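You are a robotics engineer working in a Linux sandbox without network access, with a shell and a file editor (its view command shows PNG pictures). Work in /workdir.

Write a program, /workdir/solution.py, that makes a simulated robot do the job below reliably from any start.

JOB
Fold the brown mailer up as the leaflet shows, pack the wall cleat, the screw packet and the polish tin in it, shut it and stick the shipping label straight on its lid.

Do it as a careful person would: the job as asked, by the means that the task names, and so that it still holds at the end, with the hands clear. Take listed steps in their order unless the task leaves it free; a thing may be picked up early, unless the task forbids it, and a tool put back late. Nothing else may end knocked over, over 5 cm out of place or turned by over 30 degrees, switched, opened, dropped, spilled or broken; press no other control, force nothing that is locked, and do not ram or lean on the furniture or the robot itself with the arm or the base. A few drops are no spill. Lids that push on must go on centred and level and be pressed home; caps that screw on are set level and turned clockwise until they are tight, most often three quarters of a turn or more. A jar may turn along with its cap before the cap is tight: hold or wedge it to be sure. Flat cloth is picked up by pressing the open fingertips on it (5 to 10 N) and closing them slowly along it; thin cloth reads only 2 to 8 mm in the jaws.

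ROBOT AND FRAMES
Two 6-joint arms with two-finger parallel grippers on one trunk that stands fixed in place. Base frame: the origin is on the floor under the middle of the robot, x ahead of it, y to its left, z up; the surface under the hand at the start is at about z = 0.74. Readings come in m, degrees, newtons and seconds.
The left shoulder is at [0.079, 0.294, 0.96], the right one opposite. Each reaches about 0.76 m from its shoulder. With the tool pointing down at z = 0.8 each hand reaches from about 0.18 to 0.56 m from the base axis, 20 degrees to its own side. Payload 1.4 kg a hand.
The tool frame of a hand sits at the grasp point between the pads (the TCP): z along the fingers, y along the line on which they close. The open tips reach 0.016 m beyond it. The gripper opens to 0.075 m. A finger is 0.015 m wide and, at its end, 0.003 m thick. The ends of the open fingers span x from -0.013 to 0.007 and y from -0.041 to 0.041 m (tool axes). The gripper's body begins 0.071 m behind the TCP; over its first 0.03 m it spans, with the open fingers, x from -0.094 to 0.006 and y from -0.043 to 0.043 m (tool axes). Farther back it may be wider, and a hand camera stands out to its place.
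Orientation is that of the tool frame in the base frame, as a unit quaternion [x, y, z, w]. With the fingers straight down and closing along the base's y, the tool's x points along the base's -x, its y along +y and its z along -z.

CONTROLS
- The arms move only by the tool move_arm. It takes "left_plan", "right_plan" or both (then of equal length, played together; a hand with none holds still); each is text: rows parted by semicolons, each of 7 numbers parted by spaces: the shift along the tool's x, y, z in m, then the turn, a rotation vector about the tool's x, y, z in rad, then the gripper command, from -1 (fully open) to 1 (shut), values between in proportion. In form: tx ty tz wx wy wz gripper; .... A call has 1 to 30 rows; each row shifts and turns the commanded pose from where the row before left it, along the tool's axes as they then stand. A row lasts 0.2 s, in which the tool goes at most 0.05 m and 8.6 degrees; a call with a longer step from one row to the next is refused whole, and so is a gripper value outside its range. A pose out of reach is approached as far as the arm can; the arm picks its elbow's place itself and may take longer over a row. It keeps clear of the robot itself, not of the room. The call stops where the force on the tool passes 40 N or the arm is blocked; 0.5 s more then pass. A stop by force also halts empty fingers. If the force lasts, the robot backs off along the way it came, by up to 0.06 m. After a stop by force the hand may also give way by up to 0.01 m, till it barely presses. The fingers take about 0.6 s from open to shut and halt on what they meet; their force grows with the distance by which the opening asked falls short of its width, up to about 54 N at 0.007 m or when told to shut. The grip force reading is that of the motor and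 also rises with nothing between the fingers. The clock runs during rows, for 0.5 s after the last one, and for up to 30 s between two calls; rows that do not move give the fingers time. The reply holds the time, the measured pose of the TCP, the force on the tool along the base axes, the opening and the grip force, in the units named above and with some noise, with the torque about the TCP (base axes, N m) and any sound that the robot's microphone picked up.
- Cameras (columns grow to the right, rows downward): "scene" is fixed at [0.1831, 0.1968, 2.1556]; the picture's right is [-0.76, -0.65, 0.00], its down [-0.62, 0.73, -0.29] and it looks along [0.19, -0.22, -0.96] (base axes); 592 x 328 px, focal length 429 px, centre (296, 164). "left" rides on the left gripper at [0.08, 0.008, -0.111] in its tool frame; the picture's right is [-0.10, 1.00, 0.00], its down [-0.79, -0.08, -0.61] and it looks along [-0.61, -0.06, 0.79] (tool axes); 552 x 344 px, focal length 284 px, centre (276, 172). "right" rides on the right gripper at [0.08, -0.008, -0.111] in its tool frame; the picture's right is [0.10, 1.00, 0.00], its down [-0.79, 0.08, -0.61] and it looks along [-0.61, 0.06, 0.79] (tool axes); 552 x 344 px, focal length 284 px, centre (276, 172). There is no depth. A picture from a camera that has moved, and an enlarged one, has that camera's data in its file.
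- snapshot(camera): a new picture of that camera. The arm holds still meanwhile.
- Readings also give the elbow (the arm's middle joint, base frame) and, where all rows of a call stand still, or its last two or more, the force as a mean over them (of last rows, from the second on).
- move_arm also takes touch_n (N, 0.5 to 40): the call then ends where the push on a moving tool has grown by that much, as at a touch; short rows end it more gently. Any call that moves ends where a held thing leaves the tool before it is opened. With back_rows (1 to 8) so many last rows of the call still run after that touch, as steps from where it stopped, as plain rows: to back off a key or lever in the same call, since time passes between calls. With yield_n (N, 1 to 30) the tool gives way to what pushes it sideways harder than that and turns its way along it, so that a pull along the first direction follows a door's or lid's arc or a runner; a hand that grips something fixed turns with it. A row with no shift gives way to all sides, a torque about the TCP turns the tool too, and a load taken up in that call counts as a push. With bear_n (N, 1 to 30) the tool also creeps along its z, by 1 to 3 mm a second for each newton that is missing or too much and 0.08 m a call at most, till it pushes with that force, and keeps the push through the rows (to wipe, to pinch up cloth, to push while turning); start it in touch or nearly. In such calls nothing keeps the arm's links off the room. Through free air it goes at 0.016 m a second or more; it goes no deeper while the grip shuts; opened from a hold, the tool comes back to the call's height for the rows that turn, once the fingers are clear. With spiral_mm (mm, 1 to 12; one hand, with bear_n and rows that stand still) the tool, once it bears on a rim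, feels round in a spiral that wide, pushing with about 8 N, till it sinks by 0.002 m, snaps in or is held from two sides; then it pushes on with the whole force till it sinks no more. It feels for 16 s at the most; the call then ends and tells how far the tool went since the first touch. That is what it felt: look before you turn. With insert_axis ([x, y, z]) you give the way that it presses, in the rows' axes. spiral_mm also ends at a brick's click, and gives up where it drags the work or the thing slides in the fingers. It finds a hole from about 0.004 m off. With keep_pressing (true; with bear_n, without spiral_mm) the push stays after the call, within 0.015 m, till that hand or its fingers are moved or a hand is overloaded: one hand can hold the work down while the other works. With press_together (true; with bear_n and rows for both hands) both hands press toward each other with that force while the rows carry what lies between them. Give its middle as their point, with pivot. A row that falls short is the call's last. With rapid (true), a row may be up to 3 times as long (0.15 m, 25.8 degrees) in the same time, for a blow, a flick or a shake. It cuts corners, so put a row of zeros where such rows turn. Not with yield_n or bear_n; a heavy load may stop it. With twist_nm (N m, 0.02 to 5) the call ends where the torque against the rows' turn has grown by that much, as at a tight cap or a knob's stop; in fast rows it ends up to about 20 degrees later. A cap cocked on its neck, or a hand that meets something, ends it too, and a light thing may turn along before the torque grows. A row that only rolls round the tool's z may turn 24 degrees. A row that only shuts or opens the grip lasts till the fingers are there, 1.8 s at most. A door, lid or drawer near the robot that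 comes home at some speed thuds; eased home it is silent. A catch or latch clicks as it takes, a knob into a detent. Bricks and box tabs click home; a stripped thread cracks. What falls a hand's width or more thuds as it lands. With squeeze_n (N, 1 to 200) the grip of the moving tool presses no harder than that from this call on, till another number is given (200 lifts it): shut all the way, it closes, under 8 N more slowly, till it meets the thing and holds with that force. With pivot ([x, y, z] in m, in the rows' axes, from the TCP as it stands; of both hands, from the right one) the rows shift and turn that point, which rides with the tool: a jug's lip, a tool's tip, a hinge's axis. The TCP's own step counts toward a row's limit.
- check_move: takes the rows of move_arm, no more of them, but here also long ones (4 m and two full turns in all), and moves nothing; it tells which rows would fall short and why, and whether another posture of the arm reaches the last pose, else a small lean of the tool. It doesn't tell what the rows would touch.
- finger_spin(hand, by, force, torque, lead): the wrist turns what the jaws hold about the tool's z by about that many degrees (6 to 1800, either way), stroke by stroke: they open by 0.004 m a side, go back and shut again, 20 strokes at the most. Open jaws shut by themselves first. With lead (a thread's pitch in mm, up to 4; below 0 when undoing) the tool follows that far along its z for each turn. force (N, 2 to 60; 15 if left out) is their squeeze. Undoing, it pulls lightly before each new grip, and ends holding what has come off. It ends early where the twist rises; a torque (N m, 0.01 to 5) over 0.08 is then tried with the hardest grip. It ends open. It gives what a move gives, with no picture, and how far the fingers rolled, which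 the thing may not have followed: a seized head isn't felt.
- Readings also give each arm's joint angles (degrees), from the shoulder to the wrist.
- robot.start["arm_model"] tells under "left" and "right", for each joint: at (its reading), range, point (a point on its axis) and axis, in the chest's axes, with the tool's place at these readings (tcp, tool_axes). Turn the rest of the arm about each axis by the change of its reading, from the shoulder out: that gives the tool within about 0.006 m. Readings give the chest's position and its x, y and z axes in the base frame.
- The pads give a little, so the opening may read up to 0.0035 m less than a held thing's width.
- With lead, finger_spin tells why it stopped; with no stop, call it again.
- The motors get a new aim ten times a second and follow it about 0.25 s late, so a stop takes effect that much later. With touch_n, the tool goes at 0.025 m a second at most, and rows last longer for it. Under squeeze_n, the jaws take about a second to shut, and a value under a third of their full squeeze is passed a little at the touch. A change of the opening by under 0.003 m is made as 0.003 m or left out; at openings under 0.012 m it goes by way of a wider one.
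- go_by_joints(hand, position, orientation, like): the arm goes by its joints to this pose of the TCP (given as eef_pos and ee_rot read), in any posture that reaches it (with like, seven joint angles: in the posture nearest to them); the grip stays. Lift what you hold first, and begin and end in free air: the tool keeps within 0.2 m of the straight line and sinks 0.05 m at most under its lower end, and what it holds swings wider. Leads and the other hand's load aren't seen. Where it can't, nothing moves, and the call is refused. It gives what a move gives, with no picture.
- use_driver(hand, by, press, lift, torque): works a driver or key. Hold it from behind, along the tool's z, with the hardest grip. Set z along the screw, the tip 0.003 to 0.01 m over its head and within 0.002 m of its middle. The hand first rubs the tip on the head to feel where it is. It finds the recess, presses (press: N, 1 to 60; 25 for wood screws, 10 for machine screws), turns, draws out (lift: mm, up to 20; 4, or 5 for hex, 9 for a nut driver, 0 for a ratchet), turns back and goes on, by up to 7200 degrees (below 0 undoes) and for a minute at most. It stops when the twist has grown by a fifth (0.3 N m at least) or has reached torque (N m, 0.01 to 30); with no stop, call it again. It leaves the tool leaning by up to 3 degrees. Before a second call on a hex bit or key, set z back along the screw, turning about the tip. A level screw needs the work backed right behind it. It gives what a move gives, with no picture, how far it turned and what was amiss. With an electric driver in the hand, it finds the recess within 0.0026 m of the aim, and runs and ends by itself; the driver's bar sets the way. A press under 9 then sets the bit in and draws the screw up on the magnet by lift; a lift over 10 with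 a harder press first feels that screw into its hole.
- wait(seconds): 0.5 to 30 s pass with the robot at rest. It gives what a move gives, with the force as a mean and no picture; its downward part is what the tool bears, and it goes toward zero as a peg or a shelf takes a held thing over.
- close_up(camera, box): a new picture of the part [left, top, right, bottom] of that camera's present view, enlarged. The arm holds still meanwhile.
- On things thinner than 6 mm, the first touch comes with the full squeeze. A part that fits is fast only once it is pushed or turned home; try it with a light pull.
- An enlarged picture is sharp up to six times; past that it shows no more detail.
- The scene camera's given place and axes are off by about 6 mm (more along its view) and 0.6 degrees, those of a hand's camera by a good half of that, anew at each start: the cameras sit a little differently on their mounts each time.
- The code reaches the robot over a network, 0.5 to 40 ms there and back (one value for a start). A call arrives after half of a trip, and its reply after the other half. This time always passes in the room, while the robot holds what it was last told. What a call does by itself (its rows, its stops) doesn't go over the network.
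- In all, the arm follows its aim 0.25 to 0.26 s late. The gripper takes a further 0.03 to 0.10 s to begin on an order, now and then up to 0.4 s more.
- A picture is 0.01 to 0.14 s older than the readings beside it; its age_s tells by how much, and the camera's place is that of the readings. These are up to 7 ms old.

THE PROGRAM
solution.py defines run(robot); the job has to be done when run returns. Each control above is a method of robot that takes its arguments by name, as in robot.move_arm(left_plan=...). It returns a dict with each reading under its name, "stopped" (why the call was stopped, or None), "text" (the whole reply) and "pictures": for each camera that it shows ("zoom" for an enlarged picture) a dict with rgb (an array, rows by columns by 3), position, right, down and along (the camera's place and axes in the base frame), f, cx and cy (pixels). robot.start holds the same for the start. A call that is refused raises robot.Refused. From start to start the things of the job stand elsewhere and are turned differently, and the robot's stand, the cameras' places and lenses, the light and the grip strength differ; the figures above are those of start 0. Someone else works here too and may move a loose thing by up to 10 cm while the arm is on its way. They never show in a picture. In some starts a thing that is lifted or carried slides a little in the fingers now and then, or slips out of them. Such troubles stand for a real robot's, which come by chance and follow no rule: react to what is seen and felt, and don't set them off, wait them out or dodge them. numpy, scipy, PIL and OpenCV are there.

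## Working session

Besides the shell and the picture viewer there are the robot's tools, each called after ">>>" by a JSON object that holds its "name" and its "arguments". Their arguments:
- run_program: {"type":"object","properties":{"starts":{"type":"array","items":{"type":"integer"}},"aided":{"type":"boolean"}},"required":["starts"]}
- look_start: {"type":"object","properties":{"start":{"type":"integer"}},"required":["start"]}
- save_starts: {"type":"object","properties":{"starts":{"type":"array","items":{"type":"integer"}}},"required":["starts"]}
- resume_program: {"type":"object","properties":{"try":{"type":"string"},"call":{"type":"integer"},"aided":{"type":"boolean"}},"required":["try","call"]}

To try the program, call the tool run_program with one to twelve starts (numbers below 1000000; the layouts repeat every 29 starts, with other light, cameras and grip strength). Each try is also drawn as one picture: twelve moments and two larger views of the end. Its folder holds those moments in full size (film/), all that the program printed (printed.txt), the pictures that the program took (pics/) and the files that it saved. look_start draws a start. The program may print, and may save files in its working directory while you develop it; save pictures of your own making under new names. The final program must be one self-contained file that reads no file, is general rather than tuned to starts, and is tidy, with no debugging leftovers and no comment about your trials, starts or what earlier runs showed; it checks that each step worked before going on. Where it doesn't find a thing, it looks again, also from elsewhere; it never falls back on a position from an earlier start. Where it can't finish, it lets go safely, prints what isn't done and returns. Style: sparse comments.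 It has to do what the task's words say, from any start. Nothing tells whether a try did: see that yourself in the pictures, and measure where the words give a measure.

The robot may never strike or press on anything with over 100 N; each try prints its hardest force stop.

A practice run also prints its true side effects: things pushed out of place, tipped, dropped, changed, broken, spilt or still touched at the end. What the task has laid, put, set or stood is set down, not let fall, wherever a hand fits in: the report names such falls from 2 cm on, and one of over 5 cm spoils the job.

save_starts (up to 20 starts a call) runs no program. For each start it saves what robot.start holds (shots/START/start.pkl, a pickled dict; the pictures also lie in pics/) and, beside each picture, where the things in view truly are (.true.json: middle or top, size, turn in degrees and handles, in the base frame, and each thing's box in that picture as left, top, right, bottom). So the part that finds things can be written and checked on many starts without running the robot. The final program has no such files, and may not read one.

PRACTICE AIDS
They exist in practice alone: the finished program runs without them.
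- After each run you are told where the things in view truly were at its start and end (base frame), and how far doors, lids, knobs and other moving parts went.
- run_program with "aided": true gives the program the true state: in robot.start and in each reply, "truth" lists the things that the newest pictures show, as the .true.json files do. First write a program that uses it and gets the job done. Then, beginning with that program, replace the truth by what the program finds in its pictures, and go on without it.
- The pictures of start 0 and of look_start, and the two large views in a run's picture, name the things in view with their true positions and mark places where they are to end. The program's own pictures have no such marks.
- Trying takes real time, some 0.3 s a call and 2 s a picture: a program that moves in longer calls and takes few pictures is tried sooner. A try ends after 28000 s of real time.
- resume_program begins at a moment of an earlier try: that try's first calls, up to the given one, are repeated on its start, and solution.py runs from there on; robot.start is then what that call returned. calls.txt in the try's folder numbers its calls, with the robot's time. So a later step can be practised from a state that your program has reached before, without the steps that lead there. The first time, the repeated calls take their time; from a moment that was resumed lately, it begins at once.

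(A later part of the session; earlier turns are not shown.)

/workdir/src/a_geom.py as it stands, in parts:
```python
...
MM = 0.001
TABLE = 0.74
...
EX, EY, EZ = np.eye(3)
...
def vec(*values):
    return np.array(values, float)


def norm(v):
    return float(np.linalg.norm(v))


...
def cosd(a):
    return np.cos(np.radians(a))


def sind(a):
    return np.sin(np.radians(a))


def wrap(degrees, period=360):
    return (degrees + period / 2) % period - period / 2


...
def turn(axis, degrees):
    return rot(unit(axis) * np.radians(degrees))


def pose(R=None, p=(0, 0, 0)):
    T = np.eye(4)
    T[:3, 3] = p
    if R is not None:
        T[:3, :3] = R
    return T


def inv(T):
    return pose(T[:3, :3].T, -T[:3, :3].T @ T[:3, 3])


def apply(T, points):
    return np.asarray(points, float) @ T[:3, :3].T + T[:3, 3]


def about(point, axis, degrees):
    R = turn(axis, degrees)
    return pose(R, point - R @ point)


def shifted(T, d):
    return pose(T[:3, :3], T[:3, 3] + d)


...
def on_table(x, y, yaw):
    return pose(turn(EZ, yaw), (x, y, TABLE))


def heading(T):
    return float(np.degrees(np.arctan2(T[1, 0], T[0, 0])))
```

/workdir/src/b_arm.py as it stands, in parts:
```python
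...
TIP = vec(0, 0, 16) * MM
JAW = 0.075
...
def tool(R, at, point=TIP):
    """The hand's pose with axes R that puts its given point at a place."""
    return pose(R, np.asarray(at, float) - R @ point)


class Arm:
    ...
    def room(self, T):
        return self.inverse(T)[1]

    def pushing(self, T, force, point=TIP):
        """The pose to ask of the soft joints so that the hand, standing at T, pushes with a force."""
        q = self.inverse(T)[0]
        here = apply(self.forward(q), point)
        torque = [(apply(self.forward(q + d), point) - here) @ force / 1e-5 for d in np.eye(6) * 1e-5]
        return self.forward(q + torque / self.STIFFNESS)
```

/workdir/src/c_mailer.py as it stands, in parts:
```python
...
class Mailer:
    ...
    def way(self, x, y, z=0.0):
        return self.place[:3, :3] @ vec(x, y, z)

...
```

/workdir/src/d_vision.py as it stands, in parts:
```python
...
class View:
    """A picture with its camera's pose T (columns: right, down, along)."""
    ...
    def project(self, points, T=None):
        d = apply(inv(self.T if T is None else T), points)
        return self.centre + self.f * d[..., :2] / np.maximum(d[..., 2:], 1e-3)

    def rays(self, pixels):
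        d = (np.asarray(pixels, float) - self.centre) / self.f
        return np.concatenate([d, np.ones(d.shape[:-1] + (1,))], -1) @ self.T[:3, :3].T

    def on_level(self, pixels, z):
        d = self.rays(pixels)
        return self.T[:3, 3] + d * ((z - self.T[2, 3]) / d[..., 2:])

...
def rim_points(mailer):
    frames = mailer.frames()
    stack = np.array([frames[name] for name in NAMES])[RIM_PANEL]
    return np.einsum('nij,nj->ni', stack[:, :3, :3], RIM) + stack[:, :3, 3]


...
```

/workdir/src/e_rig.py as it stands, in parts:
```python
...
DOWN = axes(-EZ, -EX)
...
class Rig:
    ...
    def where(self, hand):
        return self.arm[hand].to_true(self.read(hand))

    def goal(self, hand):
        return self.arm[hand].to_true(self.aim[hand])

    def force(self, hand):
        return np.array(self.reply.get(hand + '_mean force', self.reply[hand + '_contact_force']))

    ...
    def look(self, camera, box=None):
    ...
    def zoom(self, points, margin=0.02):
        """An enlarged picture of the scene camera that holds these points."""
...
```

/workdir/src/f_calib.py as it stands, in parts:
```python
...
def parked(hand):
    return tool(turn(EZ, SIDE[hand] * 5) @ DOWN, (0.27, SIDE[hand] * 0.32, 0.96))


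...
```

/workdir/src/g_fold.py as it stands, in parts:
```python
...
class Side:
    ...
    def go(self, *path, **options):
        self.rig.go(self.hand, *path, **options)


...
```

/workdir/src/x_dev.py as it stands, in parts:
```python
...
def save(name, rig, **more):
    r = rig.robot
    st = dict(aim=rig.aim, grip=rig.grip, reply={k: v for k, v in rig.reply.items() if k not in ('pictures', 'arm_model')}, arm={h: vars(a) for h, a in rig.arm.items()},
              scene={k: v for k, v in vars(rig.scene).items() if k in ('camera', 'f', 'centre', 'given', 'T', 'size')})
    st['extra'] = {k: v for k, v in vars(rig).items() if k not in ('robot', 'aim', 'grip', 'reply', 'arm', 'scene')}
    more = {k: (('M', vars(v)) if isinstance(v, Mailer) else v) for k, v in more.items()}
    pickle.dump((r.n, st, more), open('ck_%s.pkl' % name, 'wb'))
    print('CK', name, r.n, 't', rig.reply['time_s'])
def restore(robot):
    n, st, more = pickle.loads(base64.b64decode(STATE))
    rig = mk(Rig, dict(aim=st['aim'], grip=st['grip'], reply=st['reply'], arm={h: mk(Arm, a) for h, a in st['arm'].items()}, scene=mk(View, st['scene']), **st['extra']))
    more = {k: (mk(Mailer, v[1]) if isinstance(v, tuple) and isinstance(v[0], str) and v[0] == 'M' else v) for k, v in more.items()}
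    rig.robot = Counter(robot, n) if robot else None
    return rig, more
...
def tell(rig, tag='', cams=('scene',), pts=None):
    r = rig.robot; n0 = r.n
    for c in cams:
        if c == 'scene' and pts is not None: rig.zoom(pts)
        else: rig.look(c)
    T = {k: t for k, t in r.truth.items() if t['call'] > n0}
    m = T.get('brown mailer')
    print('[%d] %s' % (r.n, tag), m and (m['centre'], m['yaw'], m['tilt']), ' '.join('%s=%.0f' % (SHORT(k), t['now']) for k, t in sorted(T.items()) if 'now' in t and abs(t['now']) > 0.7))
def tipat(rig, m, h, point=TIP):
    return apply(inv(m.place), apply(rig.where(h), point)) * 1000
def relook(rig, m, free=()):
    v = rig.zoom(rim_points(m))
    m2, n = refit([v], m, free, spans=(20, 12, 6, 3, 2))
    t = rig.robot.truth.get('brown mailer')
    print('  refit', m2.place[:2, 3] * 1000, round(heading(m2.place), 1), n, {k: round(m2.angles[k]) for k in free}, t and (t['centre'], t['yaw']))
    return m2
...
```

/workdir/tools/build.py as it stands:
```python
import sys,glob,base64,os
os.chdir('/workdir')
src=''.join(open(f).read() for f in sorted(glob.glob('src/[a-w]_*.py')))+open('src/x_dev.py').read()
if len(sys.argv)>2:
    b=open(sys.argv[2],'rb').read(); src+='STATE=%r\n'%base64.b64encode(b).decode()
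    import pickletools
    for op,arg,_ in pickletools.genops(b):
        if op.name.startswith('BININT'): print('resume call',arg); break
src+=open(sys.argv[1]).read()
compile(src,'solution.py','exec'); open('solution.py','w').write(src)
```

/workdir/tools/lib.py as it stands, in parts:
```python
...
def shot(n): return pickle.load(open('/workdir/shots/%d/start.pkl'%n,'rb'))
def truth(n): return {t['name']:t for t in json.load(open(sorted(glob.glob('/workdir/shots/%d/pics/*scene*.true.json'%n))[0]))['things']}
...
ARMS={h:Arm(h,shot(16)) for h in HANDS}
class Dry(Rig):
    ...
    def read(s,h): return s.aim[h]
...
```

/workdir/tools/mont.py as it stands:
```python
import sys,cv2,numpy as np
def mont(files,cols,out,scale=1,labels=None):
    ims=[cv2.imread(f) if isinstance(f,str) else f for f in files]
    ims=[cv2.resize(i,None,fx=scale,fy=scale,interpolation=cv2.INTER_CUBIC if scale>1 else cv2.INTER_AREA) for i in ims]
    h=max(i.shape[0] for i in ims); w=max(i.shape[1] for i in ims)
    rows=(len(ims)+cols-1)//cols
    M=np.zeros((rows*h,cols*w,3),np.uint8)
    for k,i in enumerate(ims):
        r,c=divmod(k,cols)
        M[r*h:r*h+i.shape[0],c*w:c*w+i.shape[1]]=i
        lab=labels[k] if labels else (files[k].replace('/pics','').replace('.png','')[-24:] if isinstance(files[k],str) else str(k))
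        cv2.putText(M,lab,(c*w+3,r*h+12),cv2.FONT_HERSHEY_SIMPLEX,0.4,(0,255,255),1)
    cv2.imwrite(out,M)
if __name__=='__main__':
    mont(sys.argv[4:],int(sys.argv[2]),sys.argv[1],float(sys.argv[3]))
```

View /workdir/v/a.png

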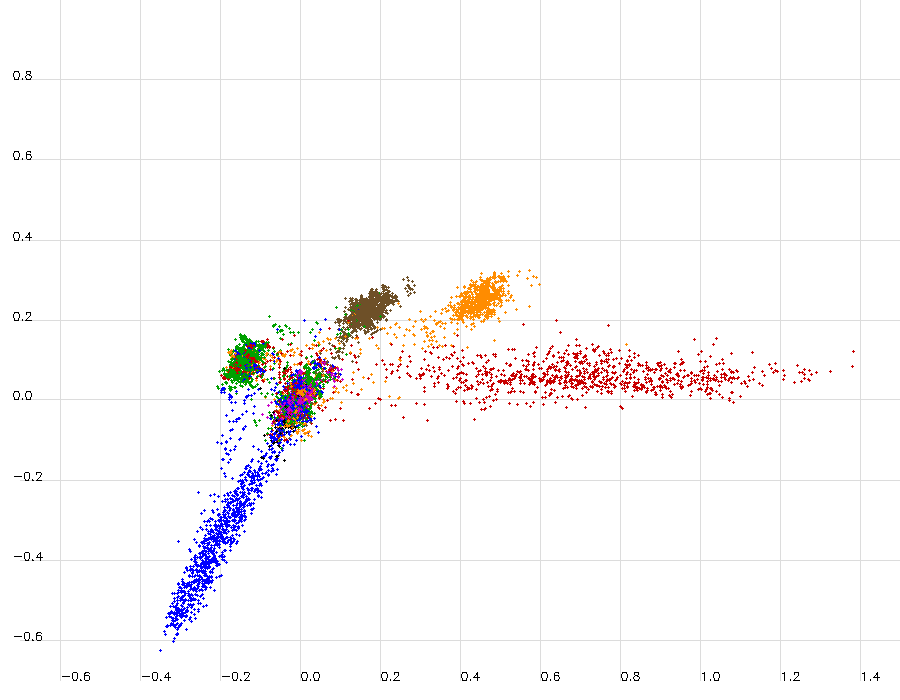

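```bash
cd /workdir; cat > src/d_wares.py <<'E'


ITEMS = {'wall cleat': (44, 130), 'screw packet': (48, 70), 'polish tin': (52, 52)}
THICK = 16 * MM


def item_outline(name):
    """Corners of an item's foot; x runs across its narrow side."""
    a, b = vec(*ITEMS[name]) * MM / 2
    if a == b:
        return np.array([(a * cosd(t), a * sind(t), 0) for t in range(0, 360, 15)])
    return vec((a, b, 0), (-a, b, 0), (-a, -b, 0), (a, -b, 0))


def item_mask(view, name):
    warm, yellow = view.warm, view.yellow
    mask = {'wall cleat': (warm > 0.27) & (yellow > 0.3 * warm) & (yellow < 0.85 * warm),
            'screw packet': yellow < -0.18,
            'polish tin': (warm > 0.35) & (yellow < 0.25 * warm)}[name].astype(np.uint8)
    kernel = np.ones((3, 3), np.uint8)
    return cv2.morphologyEx(cv2.morphologyEx(mask, cv2.MORPH_CLOSE, kernel), cv2.MORPH_OPEN, kernel)


def hull(points):
    return cv2.convexHull(np.float32(points))[:, 0]


def find_item(view, name, level=TABLE):
    """The pose of an item that lies flat at a level and how well its shape fits (0 to 1), or None."""
    foot = item_outline(name)
    corners = np.vstack([foot, foot + EZ * THICK])
    area = cv2.contourArea(np.float32(foot[:, :2]))
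    best = (None, 0)
    for contour in cv2.findContours(item_mask(view, name), cv2.RETR_EXTERNAL, cv2.CHAIN_APPROX_NONE)[0]:
        pixels = hull(contour[:, 0] + 0.5)
        if len(pixels) < 4 or view.rays(pixels)[:, 2].max() > -0.1:
            continue
        ground = np.float32(view.on_level(pixels, level + THICK / 2)[:, :2])
        if not 0.6 < cv2.contourArea(ground) / area < 2.2:
            continue
        centre, (w, h), yaw = cv2.minAreaRect(ground)
        rim = np.concatenate([np.linspace(a, b, 1 + int(norm(b - a) / 2), endpoint=False)
                              for a, b in zip(pixels, np.roll(pixels, -1, 0))])

        def placed(x):
            return pose(turn(EZ, x[2]), (x[0] * MM, x[1] * MM, level))

        def misfit(x):
            shape = hull(view.project(apply(placed(x), corners)))
            return [cv2.pointPolygonTest(shape, (float(u), float(v)), True) - 0.5 for u, v in rim]

        x = vec(centre[0] / MM, centre[1] / MM, yaw + 90 * (w > h))
        x += least_squares(lambda d: misfit(x + d - 100), np.full(3, 100.0), diff_step=1e-3, loss='soft_l1').x - 100
        shape = hull(view.project(apply(placed(x), corners)))
        common = cv2.intersectConvexConvex(shape, pixels)[0]
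        overlap = common / (cv2.contourArea(shape) + cv2.contourArea(pixels) - common)
        if overlap > best[1]:
            best = (placed(x), overlap)
    return best
E
python3 - <<'E'
exec(open('/workdir/tools/lib.py').read())
import time
t0=time.time()
for n in range(29):
    s=shot(n); t=truth(n); o=[]
    for cam in ('scene','left'):
        v=View(s['pictures'][cam],cam)
        for k in ITEMS:
            T,q=find_item(v,k)
            if T is None: o.append('%-17s'%'-'); continue
            d=(T[:2,3]-t[k]['centre'][:2])*1000
            o.append('%.2f %3.0f %3.0f %4.0f'%(q,*d,0 if 'tin' in k else wrap(heading(T)-t[k]['yaw'],180)))
    print('%2d'%n,' | '.join(o))
print(time.time()-t0)
E
```

```text
 0 -                 | 0.81   0   6    5 | 0.90  -0   4    0 | 0.97  -1   2    5 | 0.92   3  16    5 | 0.93  -6   2    0
 1 -                 | -                 | 0.88  -7   1    0 | 0.84  -2   5   -0 | 0.88  -3   8    0 | 0.87  -3  10    0
 2 -                 | 0.91   7   2   -1 | 0.63  12   5    0 | 0.92  -1   3    2 | 0.97  11  10    2 | -                
 3 0.91  -7   3   -1 | 0.91  -8   4    1 | 0.92  -7   4    0 | 0.83  31  35   -1 | 0.88  28  30    1 | -                
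 4 0.72   8 -15   -0 | 0.85   7 -12   -0 | 0.47 229 237    0 | -                 | 0.93 -11   6    2 | 0.93 -11   4    0
 5 0.81   7 -15   -0 | 0.67   7 -16   -8 | 0.51 258 263    0 | -                 | 0.82 -11  -1   -0 | 0.91  -5   3    0
 6 -                 | 0.85  -4  -3   -2 | 0.83  -2  -2    0 | 0.95   8  21   -1 | 0.81  -8  13   -3 | -                
 7 0.95  -3   8    1 | 0.53  -6  10   -1 | 0.49 379 279    0 | 0.95   2  10   -0 | -                 | 0.95   1  10    0
 8 -                 | 0.85  11  20    1 | 0.88   6  21    0 | 0.97  -9  12    1 | 0.80 -25  14   -0 | 0.87 -11  11    0
 9 0.87 -13  -4    0 | 0.86 -14  -6    0 | 0.90 -13  -6    0 | 0.80   9  20   -3 | -                 | -                
10 0.56   2  -4   -0 | 0.93   5  -5   -2 | 0.81   5  -1    0 | 0.71  42  10   -3 | 0.91   1   2   -3 | -                
11 0.89   4 -20   -0 | 0.90   5 -19   -2 | 0.93   5 -19    0 | 0.97  22  16    1 | -                 | 0.95  29  12    0
12 0.91  -2   8    1 | 0.96  -2  10   -2 | 0.90  -2  10    0 | 0.92   2  13   -3 | -                 | 0.89  12   0    0
13 -                 | 0.93   6 -11    1 | 0.87   7 -10    0 | 0.87   2   5    1 | 0.90  -2   4    1 | 0.74   2   5    0
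14 0.76  10  -4   -0 | -                 | 0.88  12  -2    0 | -                 | -                 | 0.91  35 -22    0
15 0.73  -3  -4   -0 | 0.92  -2  -3   -2 | 0.48 228 336    0 | -                 | 0.97   8   3    1 | 0.95   4   2    0
16 0.56   1 -11  -12 | 0.86  -1  -4    0 | 0.49 227 294    0 | 0.86   6  -0   -0 | 0.97  15  -4   -3 | 0.72  13   3    0
17 0.85   4  -4   -0 | 0.87   6  -5   -1 | 0.85   7  -4    0 | 0.87  11  29    3 | -                 | -                
18 0.82  -2  -5   -0 | 0.82   1  -4   -0 | 0.79   1  -4    0 | 0.91  -3 -12    0 | -                 | -                
19 0.87  -1   1   -0 | 0.93  -1   2    1 | 0.88   0   1    0 | 0.80  -4   8    3 | -                 | -                
20 0.92  -7  20    0 | 0.76  -7  18    2 | 0.52 246 337    0 | -                 | 0.94   5   1    1 | 0.94   1   0    0
21 0.88  -7  -2   -0 | 0.93  -7  -2   -2 | 0.85  -6  -1    0 | 0.76   5   6   -4 | -                 | -                
22 -                 | 0.88  11   7    1 | 0.83  11   9    0 | 0.81   6 -34    1 | -                 | 0.83   4 -37    0
23 0.77  -4 -14   -1 | 0.54  -6 -10    6 | 0.78  -3 -11    0 | 0.60  11   1   -5 | 0.93   4  -5   -3 | 0.93   5   0    0
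24 0.90   2   7    1 | 0.63  23  10   86 | 0.68   3   7    0 | -                 | 0.96  12  -7    1 | 0.90   7  -6    0
25 0.85  -1  11   -1 | 0.88   5  11   -3 | 0.49 212 329    0 | -                 | 0.94  16 -12    4 | 0.95  -2 -15    0
26 -                 | 0.94   4   6    0 | 0.91   7   6    0 | 0.97   2  15    2 | 0.93  16  27   -1 | 0.70  21  32    0
27 -                 | 0.95  -7   8    1 | 0.84  -6   9    0 | -                 | 0.90 -12  -5   -2 | 0.93   5   6    0
28 0.85  21  -4   -0 | 0.94  22  -4    1 | 0.86  23  -3    0 | -                 | -                 | 0.86 -22   5    0
1.2728374004364014
```

```bash
cd /workdir; python3 - <<'E'
exec(open('/workdir/tools/lib.py').read())
print(np.degrees(ARMS['left'].limits).T)
def best(hand,c,yaws,leans,tilts=(0,)):
    b=(-99,)
    for y in yaws:
        for l in leans:
            for tl in tilts:
                R=turn(EZ,y)@turn(EX,tl)@turn(EY,-l)@DOWN
                T=tool(R,(c[0],c[1],TABLE+0.003))
                r=min(ARMS[hand].room(T),ARMS[hand].room(shifted(T,EZ*0.05)))
                if r>b[0]: b=(r,wrap(y),l,tl)
    return b
for n in range(29):
    t=truth(n); o=[]
    for k in ITEMS:
        c=t[k]['centre']; yaws=range(-90,91,10) if 'tin' in k else (t[k]['yaw']+90,t[k]['yaw']-90)
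        a=best('left',c,yaws,(10,15,20) if 'tin' in k else (5,15,25))
        s='%3.0f'%a[0]
        if a[0]<6:
            b=best('left',c,yaws,range(-20,51,10)); d=best('left',c,yaws,range(-20,51,10),(-8,8))
            s+=' any %3.0f y%4.0f l%3d tilt %3.0f'%(*b[:3],d[0])
        o.append('%-32s'%s)
    print('%2d'%n,'|'.join(o))
E
```

```text
[[-148.  -88.    2.  -88.    2. -118.]
 [ 173.  118.  175.   88.  178.  118.]]
 0  53                             | 27                             | 56                             
 1  42                             | 42                             | 33                             
 2  58                             |  4 any  55 y  17 l 50 tilt  61 | 48                             
 3  61                             | 58                             | 43                             
 4  22                             | 57                             | 57                             
 5  40                             |  2 any   3 y -98 l-10 tilt  30 | 63                             
 6  53                             |-75 any -66 y -94 l 50 tilt -50 | 38                             
 7  12                             | 40                             | 42                             
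 8  52                             |-40 any -22 y  56 l 50 tilt  14 | 60                             
 9  53                             |-18 any  24 y -59 l 50 tilt  40 | 62                             
10  50                             |-36 any -19 y -77 l 50 tilt  19 | 33                             
11  51                             | 67                             | 58                             
12  50                             | 60                             | 50                             
13  46                             |-37 any -36 y-116 l-20 tilt -20 | 60                             
14  19                             | 66                             | 58                             
15  36                             | 21                             | 63                             
16  53                             |-27 any   5 y  60 l 50 tilt  28 | 61                             
17  59                             |-40 any  37 y -28 l 50 tilt  37 |-33 any  53 y -10 l 50 tilt  54 
18  26                             |  9                             | 64                             
19  31                             |  8                             | 65                             
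20  35                             | 14                             | 59                             
21  53                             |-27 any -27 y  77 l-10 tilt  10 | 49                             
22  39                             | -4 any  -2 y  91 l-20 tilt  28 | 64                             
23  51                             | 34                             | 52                             
24  39                             | 38                             | 60                             
25  42                             | 13                             | 62                             
26  34                             |-35 any -35 y -95 l 10 tilt -18 |-56 any  32 y -10 l 50 tilt  33 
27  44                             |-48 any -42 y -86 l 50 tilt -27 | 41                             
28  44                             | 32                             | 49                             
```

```bash
cd /workdir; cat > src/h_pack.py <<'E'


# ---------------------------------------------------------------- packing

SURE = 0.75  # how well a shape must fit for an item to count as found
BERTHS = {'wall cleat': (0, 11, 90), 'screw packet': (-41, -14, 90), 'polish tin': (40, -24, 0)}
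LEANS = {'wall cleat': (8, 16, 24), 'screw packet': (0, 8, 16, 24), 'polish tin': (12, 18)}


def leaning(yaw, lean):
    """Hand axes with the fingers leaning toward a heading, closing level and across it."""
    return turn(EZ, yaw) @ turn(EY, -lean) @ DOWN


def settle(rig, hand, T, jaw, tolerance=2 * MM):
    """Brings the fingertips to T, making up for the joints' sag."""
    extra = np.zeros(3)
    for _ in range(3):
        rig.go(hand, (shifted(T, extra), jaw), step=0.015, rest=1)
        short = apply(T, TIP) - apply(rig.where(hand), TIP)
        if norm(short) < tolerance:
            break
        extra += 0.8 * short
    return extra


def best_grasp(arm, name, place):
    yaws = range(-120, 121, 10) if name == 'polish tin' else (heading(place) + 90, heading(place) - 90)
    options = [(tool(leaning(yaw, lean), place[:3, 3] + EZ * 4 * MM), lean) for yaw in yaws for lean in LEANS[name]]
    rooms = [min(arm.room(T), arm.room(shifted(T, EZ * 0.07))) for T, _ in options]
    return options[int(np.argmax(rooms))] if max(rooms) > 8 else None


def drag(rig, name, place, shift):
    arm = rig.arm['left']
    top = place[:3, 3] + EZ * THICK
    reach = top - arm.base
    yaw = np.degrees(np.arctan2(reach[1], reach[0]))
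    R = next((R for R in (leaning(yaw, lean) for lean in range(15, 56, 5)) if arm.room(tool(R, top)) > 20), None)
    T = tool(R, top)
    rig.go('left', (shifted(T, EZ * 0.06), 0), rest=1)
    tell(rig, 'over', ('left',))
    rig.go('left', shifted(T, EZ * 0.008), arm.pushing(T, -EZ * 6), step=0.012, rest=1)
    print(apply(rig.where('left'), TIP) * 1000, rig.force('left'))
    rig.go('left', arm.pushing(shifted(T, shift), -EZ * 6), step=0.01, rest=1)
    print(apply(rig.where('left'), TIP) * 1000, rig.force('left'))
    rig.go('left', shifted(rig.where('left'), EZ * 0.06), step=0.015)


def pick(rig, name, place):
    arm, width = rig.arm['left'], ITEMS[name][0] * MM
    T, lean = best_grasp(arm, name, place)
    rig.go('left', (shifted(T, EZ * 0.07 + T[:3, 0] * 0.025), JAW), rest=1)
    seen, fit = find_item(rig.look('left'), name)
    print(name, 'scene', place[:2, 3] * 1000, heading(place), 'hand', seen[:2, 3] * 1000, heading(seen), fit, rig.robot.truth[name]['centre'], rig.robot.truth[name]['yaw'], lean)
    twist = 0 if name == 'polish tin' else wrap(heading(seen) - heading(place), 180)
    T = tool(turn(EZ, twist) @ T[:3, :3], seen[:3, 3] + EZ * 4 * MM)
    extra = settle(rig, 'left', shifted(T, EZ * 0.025), JAW, 4 * MM)
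    rig.go('left', shifted(T, extra), step=0.01, rest=1)
    print('low', (apply(rig.where('left'), TIP) - apply(T, TIP)) * 1000, extra * 1000)
    rig.go('left', (rig.goal('left'), 0), rest=4)
    height = apply(rig.where('left'), TIP)[2] - TABLE
    print('held', rig.width('left') * 1000, height * 1000)
    rig.go('left', shifted(rig.goal('left'), EZ * 0.07), step=0.02)
    return lean, height


def put_in(rig, mailer, name, lean, height):
    x, y, yaw = BERTHS[name]
    R = mailer.place[:3, :3] @ leaning(90 - yaw, lean)
    jaw = (ITEMS[name][0] + 7) * MM

    def at(x, y, z):
        return tool(R, mailer.at(x, y, z) + EZ * height)

    rig.go('left', at(-270, -20, 130), at(x - 30, y - 10, 115), at(x, y, 100), step=0.03, rest=1)
    tell(rig, 'above', ('left',))
    extra = settle(rig, 'left', at(x, y, 30), 0)
    rig.go('left', shifted(at(x, y, 2), extra), step=0.008, rest=1)
    print('down', tipat(rig, mailer, 'left'), rig.force('left'), extra * 1000)
    rig.go('left', (rig.goal('left'), jaw), rest=3)
    tell(rig, 'open', ('left',))
    if name == 'wall cleat':
        edge = mailer.at(x, y - 25, 6)
        shove = about(edge, mailer.way(1, 0), 19) @ shifted(at(x, y, 3), extra)
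        rig.go('left', shifted(shove, mailer.way(0, 33) * MM), step=0.005, swing=3, rest=1)
        tell(rig, 'shoved', ('left',))
        rig.go('left', shifted(shove, mailer.way(0, 15, 35) * MM), step=0.012)
    rig.go('left', at(x, y - 5, 100), at(-270, -20, 130), step=0.03)
E
cat > src/x1.py <<'E'
def items(rig):
    v=rig.look('scene'); v=rig.zoom(vec((0.3,0.15,TABLE),(0.7,0.15,TABLE),(0.7,0.42,TABLE),(0.3,0.42,TABLE)))
    return {k:find_item(v,k)[0] for k in ITEMS}
def where_items(rig,m):
    rig.zoom(rim_points(m)); T=rig.robot.truth; b=T['brown mailer']; B=inv(on_table(*b['centre'][:2],b['yaw']))
    print(b['centre'],b['yaw'],[(k,apply(B,T[k]['centre'])*1000,wrap(T[k]['yaw']-b['yaw'],180),T[k]['tilt']) for k in ITEMS if k in T])
def run(robot):
    rig,st=restore(robot); m=st['m']
    I=items(rig)
    drag(rig,'screw packet',I['screw packet'],vec(-0.09,0.04,0))
    rig.go('left',parked('left'))
    I=items(rig)
    for k in ITEMS:
        put_in(rig,m,k,*pick(rig,k,I[k]))
        where_items(rig,m)
    rig.go('left',parked('left'))
    m=relook(rig,m,['lid'])
    save('packed',rig,m=m)
E
python3 tools/build.py src/x1.py runs/048_start16/ck_box.pkl
```

```text
resume call 203
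```

>>> {"name": "resume_program", "arguments": {"try": "048_start16", "call": 203, "aided": true}}

```text
start 16: the program crashed; ended at 352 s after 16 calls; force stops 0; side effects: none; picture: runs/050_start16/film.png
truly, at the start (base frame, m): brown mailer middle [0.359, -0.008, 0.741], turned -86.0 degrees; wall cleat middle [0.361, 0.336, 0.748], turned 73.0 degrees; brown mailer inside top [0.363, -0.008, 0.743], turned -86.0 degrees; screw packet middle [0.631, 0.23, 0.748], turned -30.0 degrees; polish tin middle [0.496, 0.379, 0.748], turned -11.0 degrees; shipping label middle [0.49, -0.328, 0.815], turned -81.0 degrees; brown mailer left inner wall middle [0.345, 0.204, 0.741], turned to 0.0 degrees (shut 90.0, open 0.0); brown mailer left wall top middle [0.347, 0.167, 0.741], turned to 0.0 degrees (shut 90.0, open 0.0); brown mailer left outer wall middle [0.35, 0.129, 0.741], turned to 0.0 degrees (shut 90.0, open 0.0); brown mailer left front ear middle [0.252, 0.114, 0.741], turned to -0.0 degrees (shut 90.0, open 0.0); brown mailer left back ear middle [0.449, 0.128, 0.741], turned to 0.0 degrees (shut 90.0, open 0.0); brown mailer right inner wall middle [0.373, -0.221, 0.741], turned to 0.0 degrees (shut 90.0, open 0.0); label feeder middle [0.522, -0.323, 0.777], turned -81.0 degrees; brown mailer left lid wing middle [0.55, 0.123, 0.741], turned to 0.0 degrees (shut 90.0, open 0.0); brown mailer front wall middle [0.26, -0.015, 0.741], turned to 0.0 degrees (shut 90.0, open 0.0); brown mailer right wall top middle [0.371, -0.184, 0.741], turned to 0.0 degrees (shut 90.0, open 0.0)
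truly, at the end (base frame, m): brown mailer middle [0.363, -0.005, 0.741], turned -91.0 degrees; wall cleat middle [0.367, 0.349, 0.748], turned 80.0 degrees; brown mailer inside top [0.367, -0.005, 0.743], turned -91.0 degrees; screw packet middle [0.556, 0.265, 0.748], turned -31.0 degrees; polish tin middle [0.496, 0.379, 0.748], turned -11.0 degrees; shipping label middle [0.49, -0.328, 0.815], turned -81.0 degrees; brown mailer left outer wall middle [0.365, 0.098, 0.776], turned to 89.7 degrees (shut 90.0, open 0.0); brown mailer left wall top middle [0.365, 0.095, 0.811], turned to 79.1 degrees (shut 90.0, open 0.0); brown mailer left inner wall middle [0.365, 0.091, 0.778], turned to 100.2 degrees (shut 90.0, open 0.0); brown mailer left lid wing middle [0.433, 0.111, 0.875], turned to 0.1 degrees (shut 90.0, open 0.0); brown mailer right lid wing middle [0.428, -0.125, 0.875], turned to 0.1 degrees (shut 90.0, open 0.0); brown mailer right wall top middle [0.36, -0.105, 0.811], turned to 81.5 degrees (shut 90.0, open 0.0); brown mailer right outer wall middle [0.36, -0.109, 0.776], turned to 89.7 degrees (shut 90.0, open 0.0); label feeder middle [0.522, -0.323, 0.777], turned -81.0 degrees; brown mailer front wall middle [0.297, -0.004, 0.776], turned to 89.0 degrees (shut 90.0, open 0.0); brown mailer back wall middle [0.429, -0.007, 0.776], turned to 89.0 degrees (shut 90.0, open 0.0)
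truly, parts that move: brown mailer left inner wall turns from 90 (shut) to 0 (open) degrees: 0 at the start, 0 to 100.2 on the way, 100.2 at the end; brown mailer left wall top turns from 90 (shut) to 0 (open) degrees: 0 at the start, 0 to 79.1 on the way, 79.1 at the end; brown mailer left outer wall turns from 90 (shut) to 0 (open) degrees: 0 at the start, 0 to 89.7 on the way, 89.7 at the end; brown mailer left front ear turns from 90 (shut) to 0 (open) degrees: -0 at the start, -0 to 89.6 on the way, 89.6 at the end; brown mailer left back ear turns from 90 (shut) to 0 (open) degrees: 0 at the start, 0 to 0 on the way, 0 at the end; brown mailer right inner wall turns from 90 (shut) to 0 (open) degrees: 0 at the start, 0 to 98.6 on the way, 97.8 at the end; brown mailer left lid wing turns from 90 (shut) to 0 (open) degrees: 0 at the start, 0 to 0.1 on the way, 0.1 at the end; brown mailer front wall turns from 90 (shut) to 0 (open) degrees: 0 at the start, 0 to 89 on the way, 89 at the end
[207] over ([0.363, -0.005, 0.741], -91.0, 0) back=89 Linner=100 Louter=90 Ltop=79 Router=90 Rtop=82
[617.1 243.6 754.5] [ 1.4 -0.7 12.2]
[546.3 278.7 756.1] [ 5.  -2.4  6.8]
wall cleat scene [352.4 340.1] 72.5222639872872 hand [348.4 345.6] 73.7637552949962 0.9518373470235308 [0.361, 0.336, 0.748] 73.0 8
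low [-1.9  0.9  0.6] [0. 0. 0.]
held 35.3 9.092168349782215
Traceback (most recent call last):
  File "solution.py", line 1236, in run
    put_in(rig,m,k,*pick(rig,k,I[k]))
                    ~~~~^^^^^^^^^^^^
  File "solution.py", line 1128, in pick
    rig.go('left', shifted(rig.goal('left'), EZ * 0.07), step=0.02)
    ~~~~~~^^^^^^^^^^^^^^^^^^^^^^^^^^^^^^^^^^^^^^^^^^^^^^^^^^^^^^^^^
  File "solution.py", line 612, in go
    self.move({hand: list(path)}, **options)
    ~~~~~~~~~^^^^^^^^^^^^^^^^^^^^^^^^^^^^^^^
  File "solution.py", line 590, in move
    self.play(tracks, **options)
    ~~~~~~~~~^^^^^^^^^^^^^^^^^^^
  File "solution.py", line 1214, in _logged
    try: _play(self,tracks,**o)
         ~~~~~^^^^^^^^^^^^^^^^^
  File "solution.py", line 609, in play
    raise Trouble(self.reply['stopped'] or text[text.index('out of reach'):].split('\n')[0])
<run_path>.Trouble: stopped in row 3 (left hand): the held thing left the tool; the commanded pose is now the measured one
```

```bash
cd /workdir; ls runs/050_start16/pics runs/050_start16/film; tail -8 runs/050_start16/calls.txt | cut -c1-200; python3 - <<'E'
exec(open('/workdir/tools/lib.py').read())
f=sorted(glob.glob('runs/050_start16/pics/*left.png'))[-1]
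im=cv2.imread(f)
ims=[cv2.resize(im,None,fx=1.2,fy=1.2)]
for n in (0,2,8,11,12,26):
    s=shot(n); t=truth(n); v=View(s['pictures']['left'],'left'); T,_=find_item(v,'wall cleat'); c=v.project(T[:3,3]).astype(int)
    p=np.pad(v.rgb[...,::-1],((100,100),(100,100),(0,0)))[c[1]+100-52:c[1]+100+52,c[0]+100-82:c[0]+100+82]
    ims.append(cv2.resize(p,None,fx=4,fy=4,interpolation=cv2.INTER_CUBIC))
mont(ims[:6],2,'v/a.png',1)
E
```

```text
runs/050_start16/film:
00_320s.png
01_320s.png
02_333s.png
03_333s.png
04_333s.png
05_333s.png
06_344s.png
07_344s.png
08_344s.png
09_344s.png
10_352s.png
11_352s.png

runs/050_start16/pics:
247_zoom.json
247_zoom.png
248_scene.json
248_scene.png
249_zoom.json
249_zoom.png
251_left.json
251_left.png
256_scene.json
256_scene.png
257_zoom.json
257_zoom.png
259_left.json
259_left.png
212 344.4 s snapshot
213 344.4 s close_up
214 346.2 s move_arm
215 346.2 s snapshot
216 347.7 s move_arm
217 349.1 s move_arm
218 350.8 s move_arm
219 352.1 s move_arm
```

View /workdir/v/a.png

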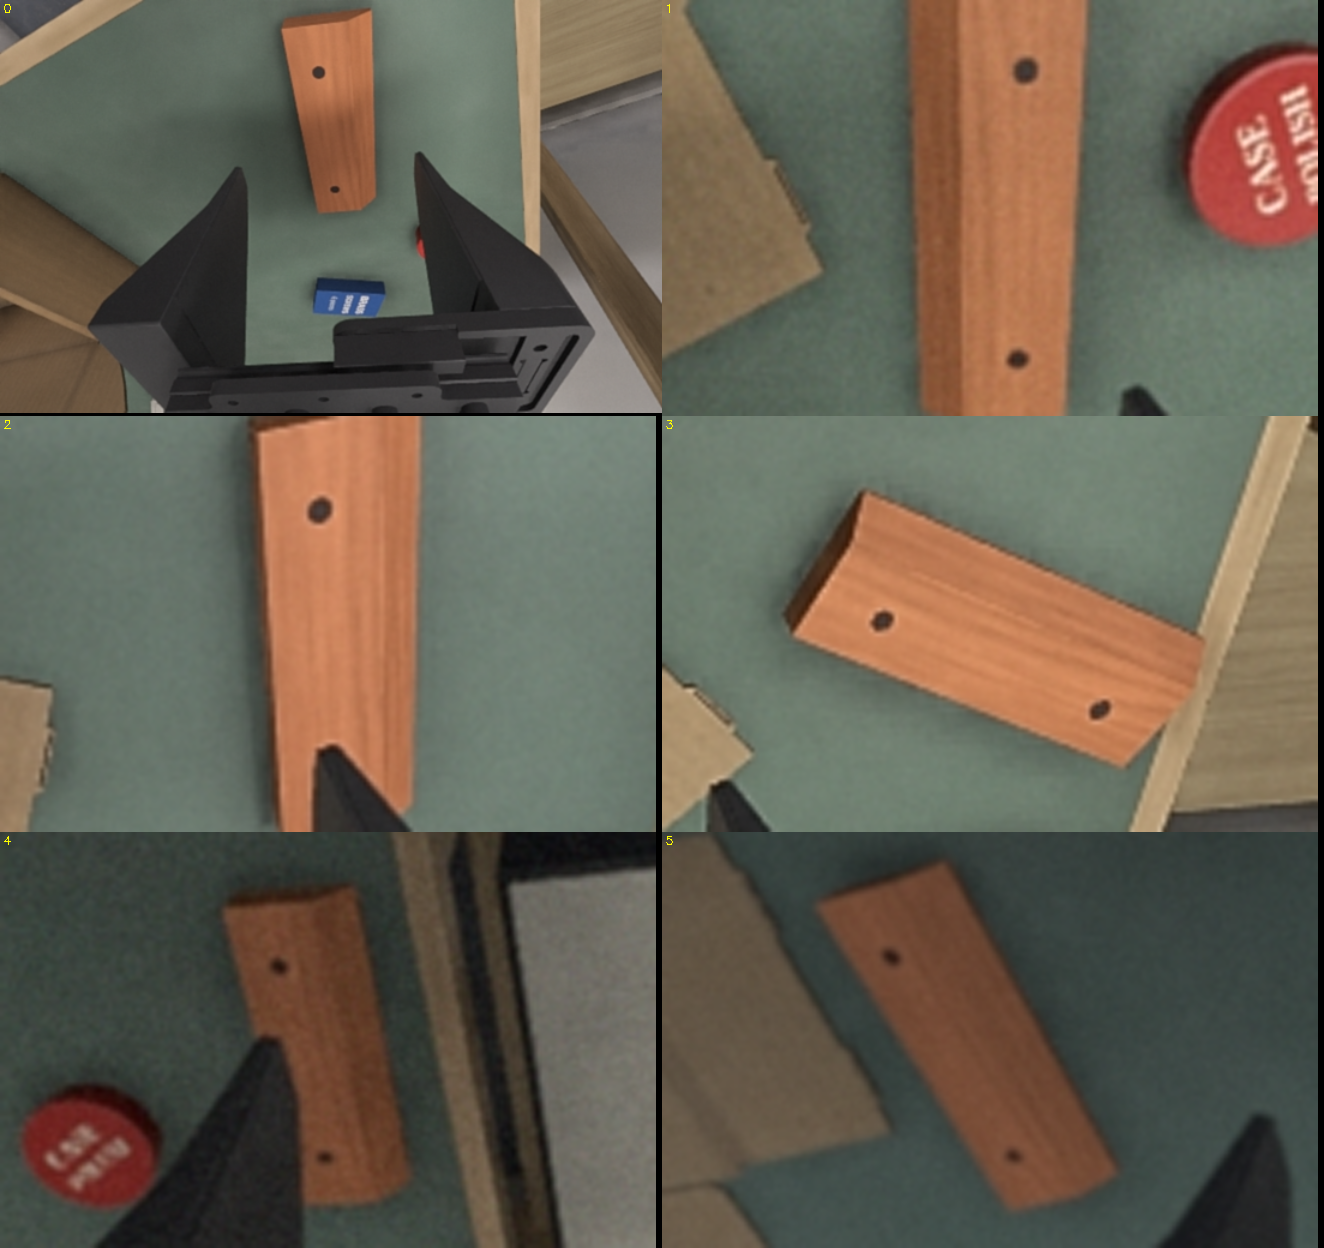

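```bash
cd /workdir; cat > src/x1.py <<'E'
def run(robot):
    rig,st=restore(robot); m=st['m']; name='wall cleat'; arm=rig.arm['left']
    place=on_table(0.349,0.345,73.5)
    R=leaning(-17,25)
    rig.go('left',(tool(R,apply(place,(0,0.1,0.03))),JAW),rest=1)
    v=rig.look('left'); c=v.project(apply(place,(0,-0.065,0.008))); print(c)
    rig.go('left',(tool(R,apply(place,(0,0.085,0.05))),JAW),rest=1)
    for sq,tilt,lean in ((12,3,0),(30,3,0),(200,3,0),(15,0,10),(15,-3,10)):
        T=tool(leaning(heading(place)-90,lean),place[:3,3])
        rig.go('left',(shifted(T,EZ*0.07+T[:3,0]*0.025),JAW),rest=1)
        v=rig.look('left'); seen,fit=find_item(v,name)
        place=seen@pose(turn(EZ,180*(abs(wrap(heading(seen)-heading(place)))>90)))
        if sq==12:
            c=v.project(apply(place,(0,-0.065,0.008))); rig.look('left',np.r_[c-(46,29),c+(46,29)].clip(0,550))
        R=turn(place[:3,1],tilt)@leaning(heading(place)-90,lean)
        T=tool(R,place[:3,3]+EZ*0.001)
        rig.go('left',(shifted(T,EZ*0.02),0.062),step=0.02,rest=1)
        rig.go('left',arm.pushing(T,-EZ*4),step=0.008,rest=1)
        a=(apply(rig.where('left'),TIP)-place[:3,3])*1000; f=rig.force('left')
        rig.go('left',(rig.goal('left'),0),rest=6,squeeze_n=sq)
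        print(sq,tilt,lean,a,f,'w',rig.width('left')*1000,(apply(rig.where('left'),TIP)-place[:3,3])*1000)
        try:
            rig.go('left',shifted(T,EZ*0.012),step=0.004,rest=1)
            rig.go('left',shifted(T,EZ*0.012+place[:3,1]*0.02),shifted(T,EZ*0.012),rest=10)
            rig.look('left'); t=rig.robot.truth[name]; print('  up w',rig.width('left')*1000,t['centre'],t['tilt'])
        except Trouble as e: print('  ',e)
        rig.go('left',T,step=0.005,rest=1)
        rig.go('left',(T,0.065),rest=3,squeeze_n=200)
E
python3 tools/build.py src/x1.py runs/048_start16/ck_box.pkl
```

```text
resume call 203
```

>>> {"name": "resume_program", "arguments": {"try": "048_start16", "call": 203, "aided": true}}

```text
start 16: the program crashed; ended at 335 s after 1 calls; force stops 0; side effects: none; picture: runs/051_start16/film.png
truly, at the start (base frame, m): brown mailer middle [0.359, -0.008, 0.741], turned -86.0 degrees; wall cleat middle [0.361, 0.336, 0.748], turned 73.0 degrees; brown mailer inside top [0.363, -0.008, 0.743], turned -86.0 degrees; screw packet middle [0.631, 0.23, 0.748], turned -30.0 degrees; polish tin middle [0.496, 0.379, 0.748], turned -11.0 degrees; shipping label middle [0.49, -0.328, 0.815], turned -81.0 degrees; brown mailer left inner wall middle [0.345, 0.204, 0.741], turned to 0.0 degrees (shut 90.0, open 0.0); brown mailer left wall top middle [0.347, 0.167, 0.741], turned to 0.0 degrees (shut 90.0, open 0.0); brown mailer left outer wall middle [0.35, 0.129, 0.741], turned to 0.0 degrees (shut 90.0, open 0.0); brown mailer left front ear middle [0.252, 0.114, 0.741], turned to -0.0 degrees (shut 90.0, open 0.0); brown mailer left back ear middle [0.449, 0.128, 0.741], turned to 0.0 degrees (shut 90.0, open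 0.0); brown mailer right inner wall middle [0.373, -0.221, 0.741], turned to 0.0 degrees (shut 90.0, open 0.0); label feeder middle [0.522, -0.323, 0.777], turned -81.0 degrees; brown mailer left lid wing middle [0.55, 0.123, 0.741], turned to 0.0 degrees (shut 90.0, open 0.0); brown mailer front wall middle [0.26, -0.015, 0.741], turned to 0.0 degrees (shut 90.0, open 0.0); brown mailer right wall top middle [0.371, -0.184, 0.741], turned to 0.0 degrees (shut 90.0, open 0.0)
truly, at the end (base frame, m): brown mailer middle [0.363, -0.005, 0.741], turned -91.0 degrees; wall cleat middle [0.361, 0.336, 0.748], turned 73.0 degrees; brown mailer inside top [0.367, -0.005, 0.743], turned -91.0 degrees; screw packet middle [0.631, 0.23, 0.748], turned -30.0 degrees; polish tin middle [0.496, 0.379, 0.748], turned -11.0 degrees; shipping label middle [0.49, -0.328, 0.815], turned -81.0 degrees; brown mailer left front ear middle [0.328, 0.096, 0.775], turned to 89.6 degrees (shut 90.0, open 0.0); brown mailer right lid wing middle [0.428, -0.125, 0.875], turned to 0.1 degrees (shut 90.0, open 0.0); brown mailer left outer wall middle [0.365, 0.098, 0.776], turned to 89.7 degrees (shut 90.0, open 0.0); brown mailer left wall top middle [0.365, 0.095, 0.811], turned to 79.1 degrees (shut 90.0, open 0.0); brown mailer right wall top middle [0.36, -0.105, 0.811], turned to 81.5 degrees (shut 90.0, open 0.0); brown mailer left inner wall middle [0.365, 0.091, 0.778], turned to 100.2 degrees (shut 90.0, open 0.0); brown mailer right outer wall middle [0.36, -0.109, 0.776], turned to 89.7 degrees (shut 90.0, open 0.0); brown mailer right inner wall middle [0.361, -0.102, 0.778], turned to 97.8 degrees (shut 90.0, open 0.0); brown mailer left lid wing middle [0.433, 0.111, 0.875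], turned to 0.1 degrees (shut 90.0, open 0.0); label feeder middle [0.522, -0.323, 0.777], turned -81.0 degrees
truly, parts that move: brown mailer left inner wall turns from 90 (shut) to 0 (open) degrees: 0 at the start, 0 to 100.2 on the way, 100.2 at the end; brown mailer left wall top turns from 90 (shut) to 0 (open) degrees: 0 at the start, 0 to 79.1 on the way, 79.1 at the end; brown mailer left outer wall turns from 90 (shut) to 0 (open) degrees: 0 at the start, 0 to 89.7 on the way, 89.7 at the end; brown mailer left front ear turns from 90 (shut) to 0 (open) degrees: -0 at the start, -0 to 89.6 on the way, 89.6 at the end; brown mailer left back ear turns from 90 (shut) to 0 (open) degrees: 0 at the start, 0 to 0 on the way, 0 at the end; brown mailer right inner wall turns from 90 (shut) to 0 (open) degrees: 0 at the start, 0 to 97.8 on the way, 97.8 at the end; brown mailer left lid wing turns from 90 (shut) to 0 (open) degrees: 0 at the start, 0 to 0.1 on the way, 0.1 at the end; brown mailer front wall turns from 90 (shut) to 0 (open) degrees: 0 at the start, 0 to 0 on the way, 0 at the end
Traceback (most recent call last):
  File "solution.py", line 1227, in run
    rig.go('left',(tool(R,apply(place,(0,0.1,0.03))),JAW),rest=1)
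    ~~~~~~^^^^^^^^^^^^^^^^^^^^^^^^^^^^^^^^^^^^^^^^^^^^^^^^^^^^^^^
  File "solution.py", line 612, in go
    self.move({hand: list(path)}, **options)
    ~~~~~~~~~^^^^^^^^^^^^^^^^^^^^^^^^^^^^^^^
  File "solution.py", line 590, in move
    self.play(tracks, **options)
    ~~~~~~~~~^^^^^^^^^^^^^^^^^^^
  File "solution.py", line 1214, in _logged
    try: _play(self,tracks,**o)
         ~~~~~^^^^^^^^^^^^^^^^^
  File "solution.py", line 609, in play
    raise Trouble(self.reply['stopped'] or text[text.index('out of reach'):].split('\n')[0])
<run_path>.Trouble: out of reach, approached as far as the arm can: row 6 (row 6: the arm would meet the robot's body; short by 0.016 m and 2.0 degrees)
```

```bash
cd /workdir; sed -i '/R=leaning(-17,25)/,/0.085,0.05/d' src/x1.py; python3 tools/build.py src/x1.py runs/048_start16/ck_box.pkl
```

```text
resume call 203
```

>>> {"name": "resume_program", "arguments": {"try": "048_start16", "call": 203, "aided": true}}

```text
start 16: the program ran to its end; ended at 405 s after 51 calls; force stops 0; side effects: none; picture: runs/052_start16/film.png
truly, at the start (base frame, m): brown mailer middle [0.359, -0.008, 0.741], turned -86.0 degrees; wall cleat middle [0.361, 0.336, 0.748], turned 73.0 degrees; brown mailer inside top [0.363, -0.008, 0.743], turned -86.0 degrees; screw packet middle [0.631, 0.23, 0.748], turned -30.0 degrees; polish tin middle [0.496, 0.379, 0.748], turned -11.0 degrees; shipping label middle [0.49, -0.328, 0.815], turned -81.0 degrees; brown mailer left inner wall middle [0.345, 0.204, 0.741], turned to 0.0 degrees (shut 90.0, open 0.0); brown mailer left wall top middle [0.347, 0.167, 0.741], turned to 0.0 degrees (shut 90.0, open 0.0); brown mailer left outer wall middle [0.35, 0.129, 0.741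], turned to 0.0 degrees (shut 90.0, open 0.0); brown mailer left front ear middle [0.252, 0.114, 0.741], turned to -0.0 degrees (shut 90.0, open 0.0); brown mailer left back ear middle [0.449, 0.128, 0.741], turned to 0.0 degrees (shut 90.0, open 0.0); brown mailer right inner wall middle [0.373, -0.221, 0.741], turned to 0.0 degrees (shut 90.0, open 0.0); label feeder middle [0.522, -0.323, 0.777], turned -81.0 degrees; brown mailer left lid wing middle [0.55, 0.123, 0.741], turned to 0.0 degrees (shut 90.0, open 0.0); brown mailer front wall middle [0.26, -0.015, 0.741], turned to 0.0 degrees (shut 90.0, open 0.0); brown mailer right wall top middle [0.371, -0.184, 0.741], turned to 0.0 degrees (shut 90.0, open 0.0)
truly, at the end (base frame, m): brown mailer middle [0.363, -0.005, 0.741], turned -91.0 degrees; wall cleat middle [0.365, 0.348, 0.748], turned 74.0 degrees; brown mailer inside top [0.367, -0.005, 0.743], turned -91.0 degrees; screw packet middle [0.631, 0.23, 0.748], turned -30.0 degrees; polish tin middle [0.496, 0.379, 0.748], turned -11.0 degrees; shipping label middle [0.49, -0.328, 0.815], turned -81.0 degrees; brown mailer left outer wall middle [0.365, 0.098, 0.776], turned to 89.7 degrees (shut 90.0, open 0.0); brown mailer left inner wall middle [0.365, 0.091, 0.778], turned to 100.2 degrees (shut 90.0, open 0.0); brown mailer left wall top middle [0.365, 0.095, 0.811], turned to 79.1 degrees (shut 90.0, open 0.0); brown mailer left lid wing middle [0.433, 0.111, 0.875], turned to 0.1 degrees (shut 90.0, open 0.0); brown mailer right lid wing middle [0.428, -0.125, 0.875], turned to 0.1 degrees (shut 90.0, open 0.0); brown mailer right wall top middle [0.36, -0.105, 0.811], turned to 81.5 degrees (shut 90.0, open 0.0); brown mailer right outer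 wall middle [0.36, -0.109, 0.776], turned to 89.7 degrees (shut 90.0, open 0.0); label feeder middle [0.522, -0.323, 0.777], turned -81.0 degrees; brown mailer front wall middle [0.297, -0.004, 0.776], turned to 89.0 degrees (shut 90.0, open 0.0); brown mailer tuck flap middle [0.433, -0.007, 0.969], turned to -0.0 degrees (shut 90.0, open 0.0)
truly, parts that move: brown mailer left inner wall turns from 90 (shut) to 0 (open) degrees: 0 at the start, 0 to 100.2 on the way, 100.2 at the end; brown mailer left wall top turns from 90 (shut) to 0 (open) degrees: 0 at the start, 0 to 79.1 on the way, 79.1 at the end; brown mailer left outer wall turns from 90 (shut) to 0 (open) degrees: 0 at the start, 0 to 89.7 on the way, 89.7 at the end; brown mailer left front ear turns from 90 (shut) to 0 (open) degrees: -0 at the start, -0 to 89.6 on the way, 89.6 at the end; brown mailer left back ear turns from 90 (shut) to 0 (open) degrees: 0 at the start, 0 to 0 on the way, 0 at the end; brown mailer right inner wall turns from 90 (shut) to 0 (open) degrees: 0 at the start, 0 to 97.8 on the way, 97.8 at the end; brown mailer left lid wing turns from 90 (shut) to 0 (open) degrees: 0 at the start, 0 to 0.1 on the way, 0.1 at the end; brown mailer front wall turns from 90 (shut) to 0 (open) degrees: 0 at the start, 0 to 89 on the way, 89 at the end
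12 3 0 [-0.   1.5 -0.1] [ 0.1 -1.3  5.6] w 43.9 [ 0.9  3.1 -0.8]
  up w 43.9 [0.362, 0.34, 0.76] 1
30 3 0 [-0.3  0.5 -0. ] [0.3 0.1 3.8] w 43.7 [ 0.7  2.7 -0.5]
  up w 43.2 [0.361, 0.344, 0.758] 2
200 3 0 [-0.6  0.7  0.1] [ 0.4 -0.1  6.6] w 43.4 [ 0.7  2.4 -0.7]
  up w 43.0 [0.361, 0.347, 0.759] 2
15 0 10 [-5.   0.6 -0.7] [-3.7 -0.6 12.6] w 43.6 [-3.6  3.2 -0.7]
  up w 43.4 [0.364, 0.349, 0.76] 1
15 -3 10 [-4.7 -1.7  0.2] [-0.7  1.7  7.7] w 43.4 [-6.  -3.4 -0.5]
  up w 43.4 [0.368, 0.349, 0.759] 2
```

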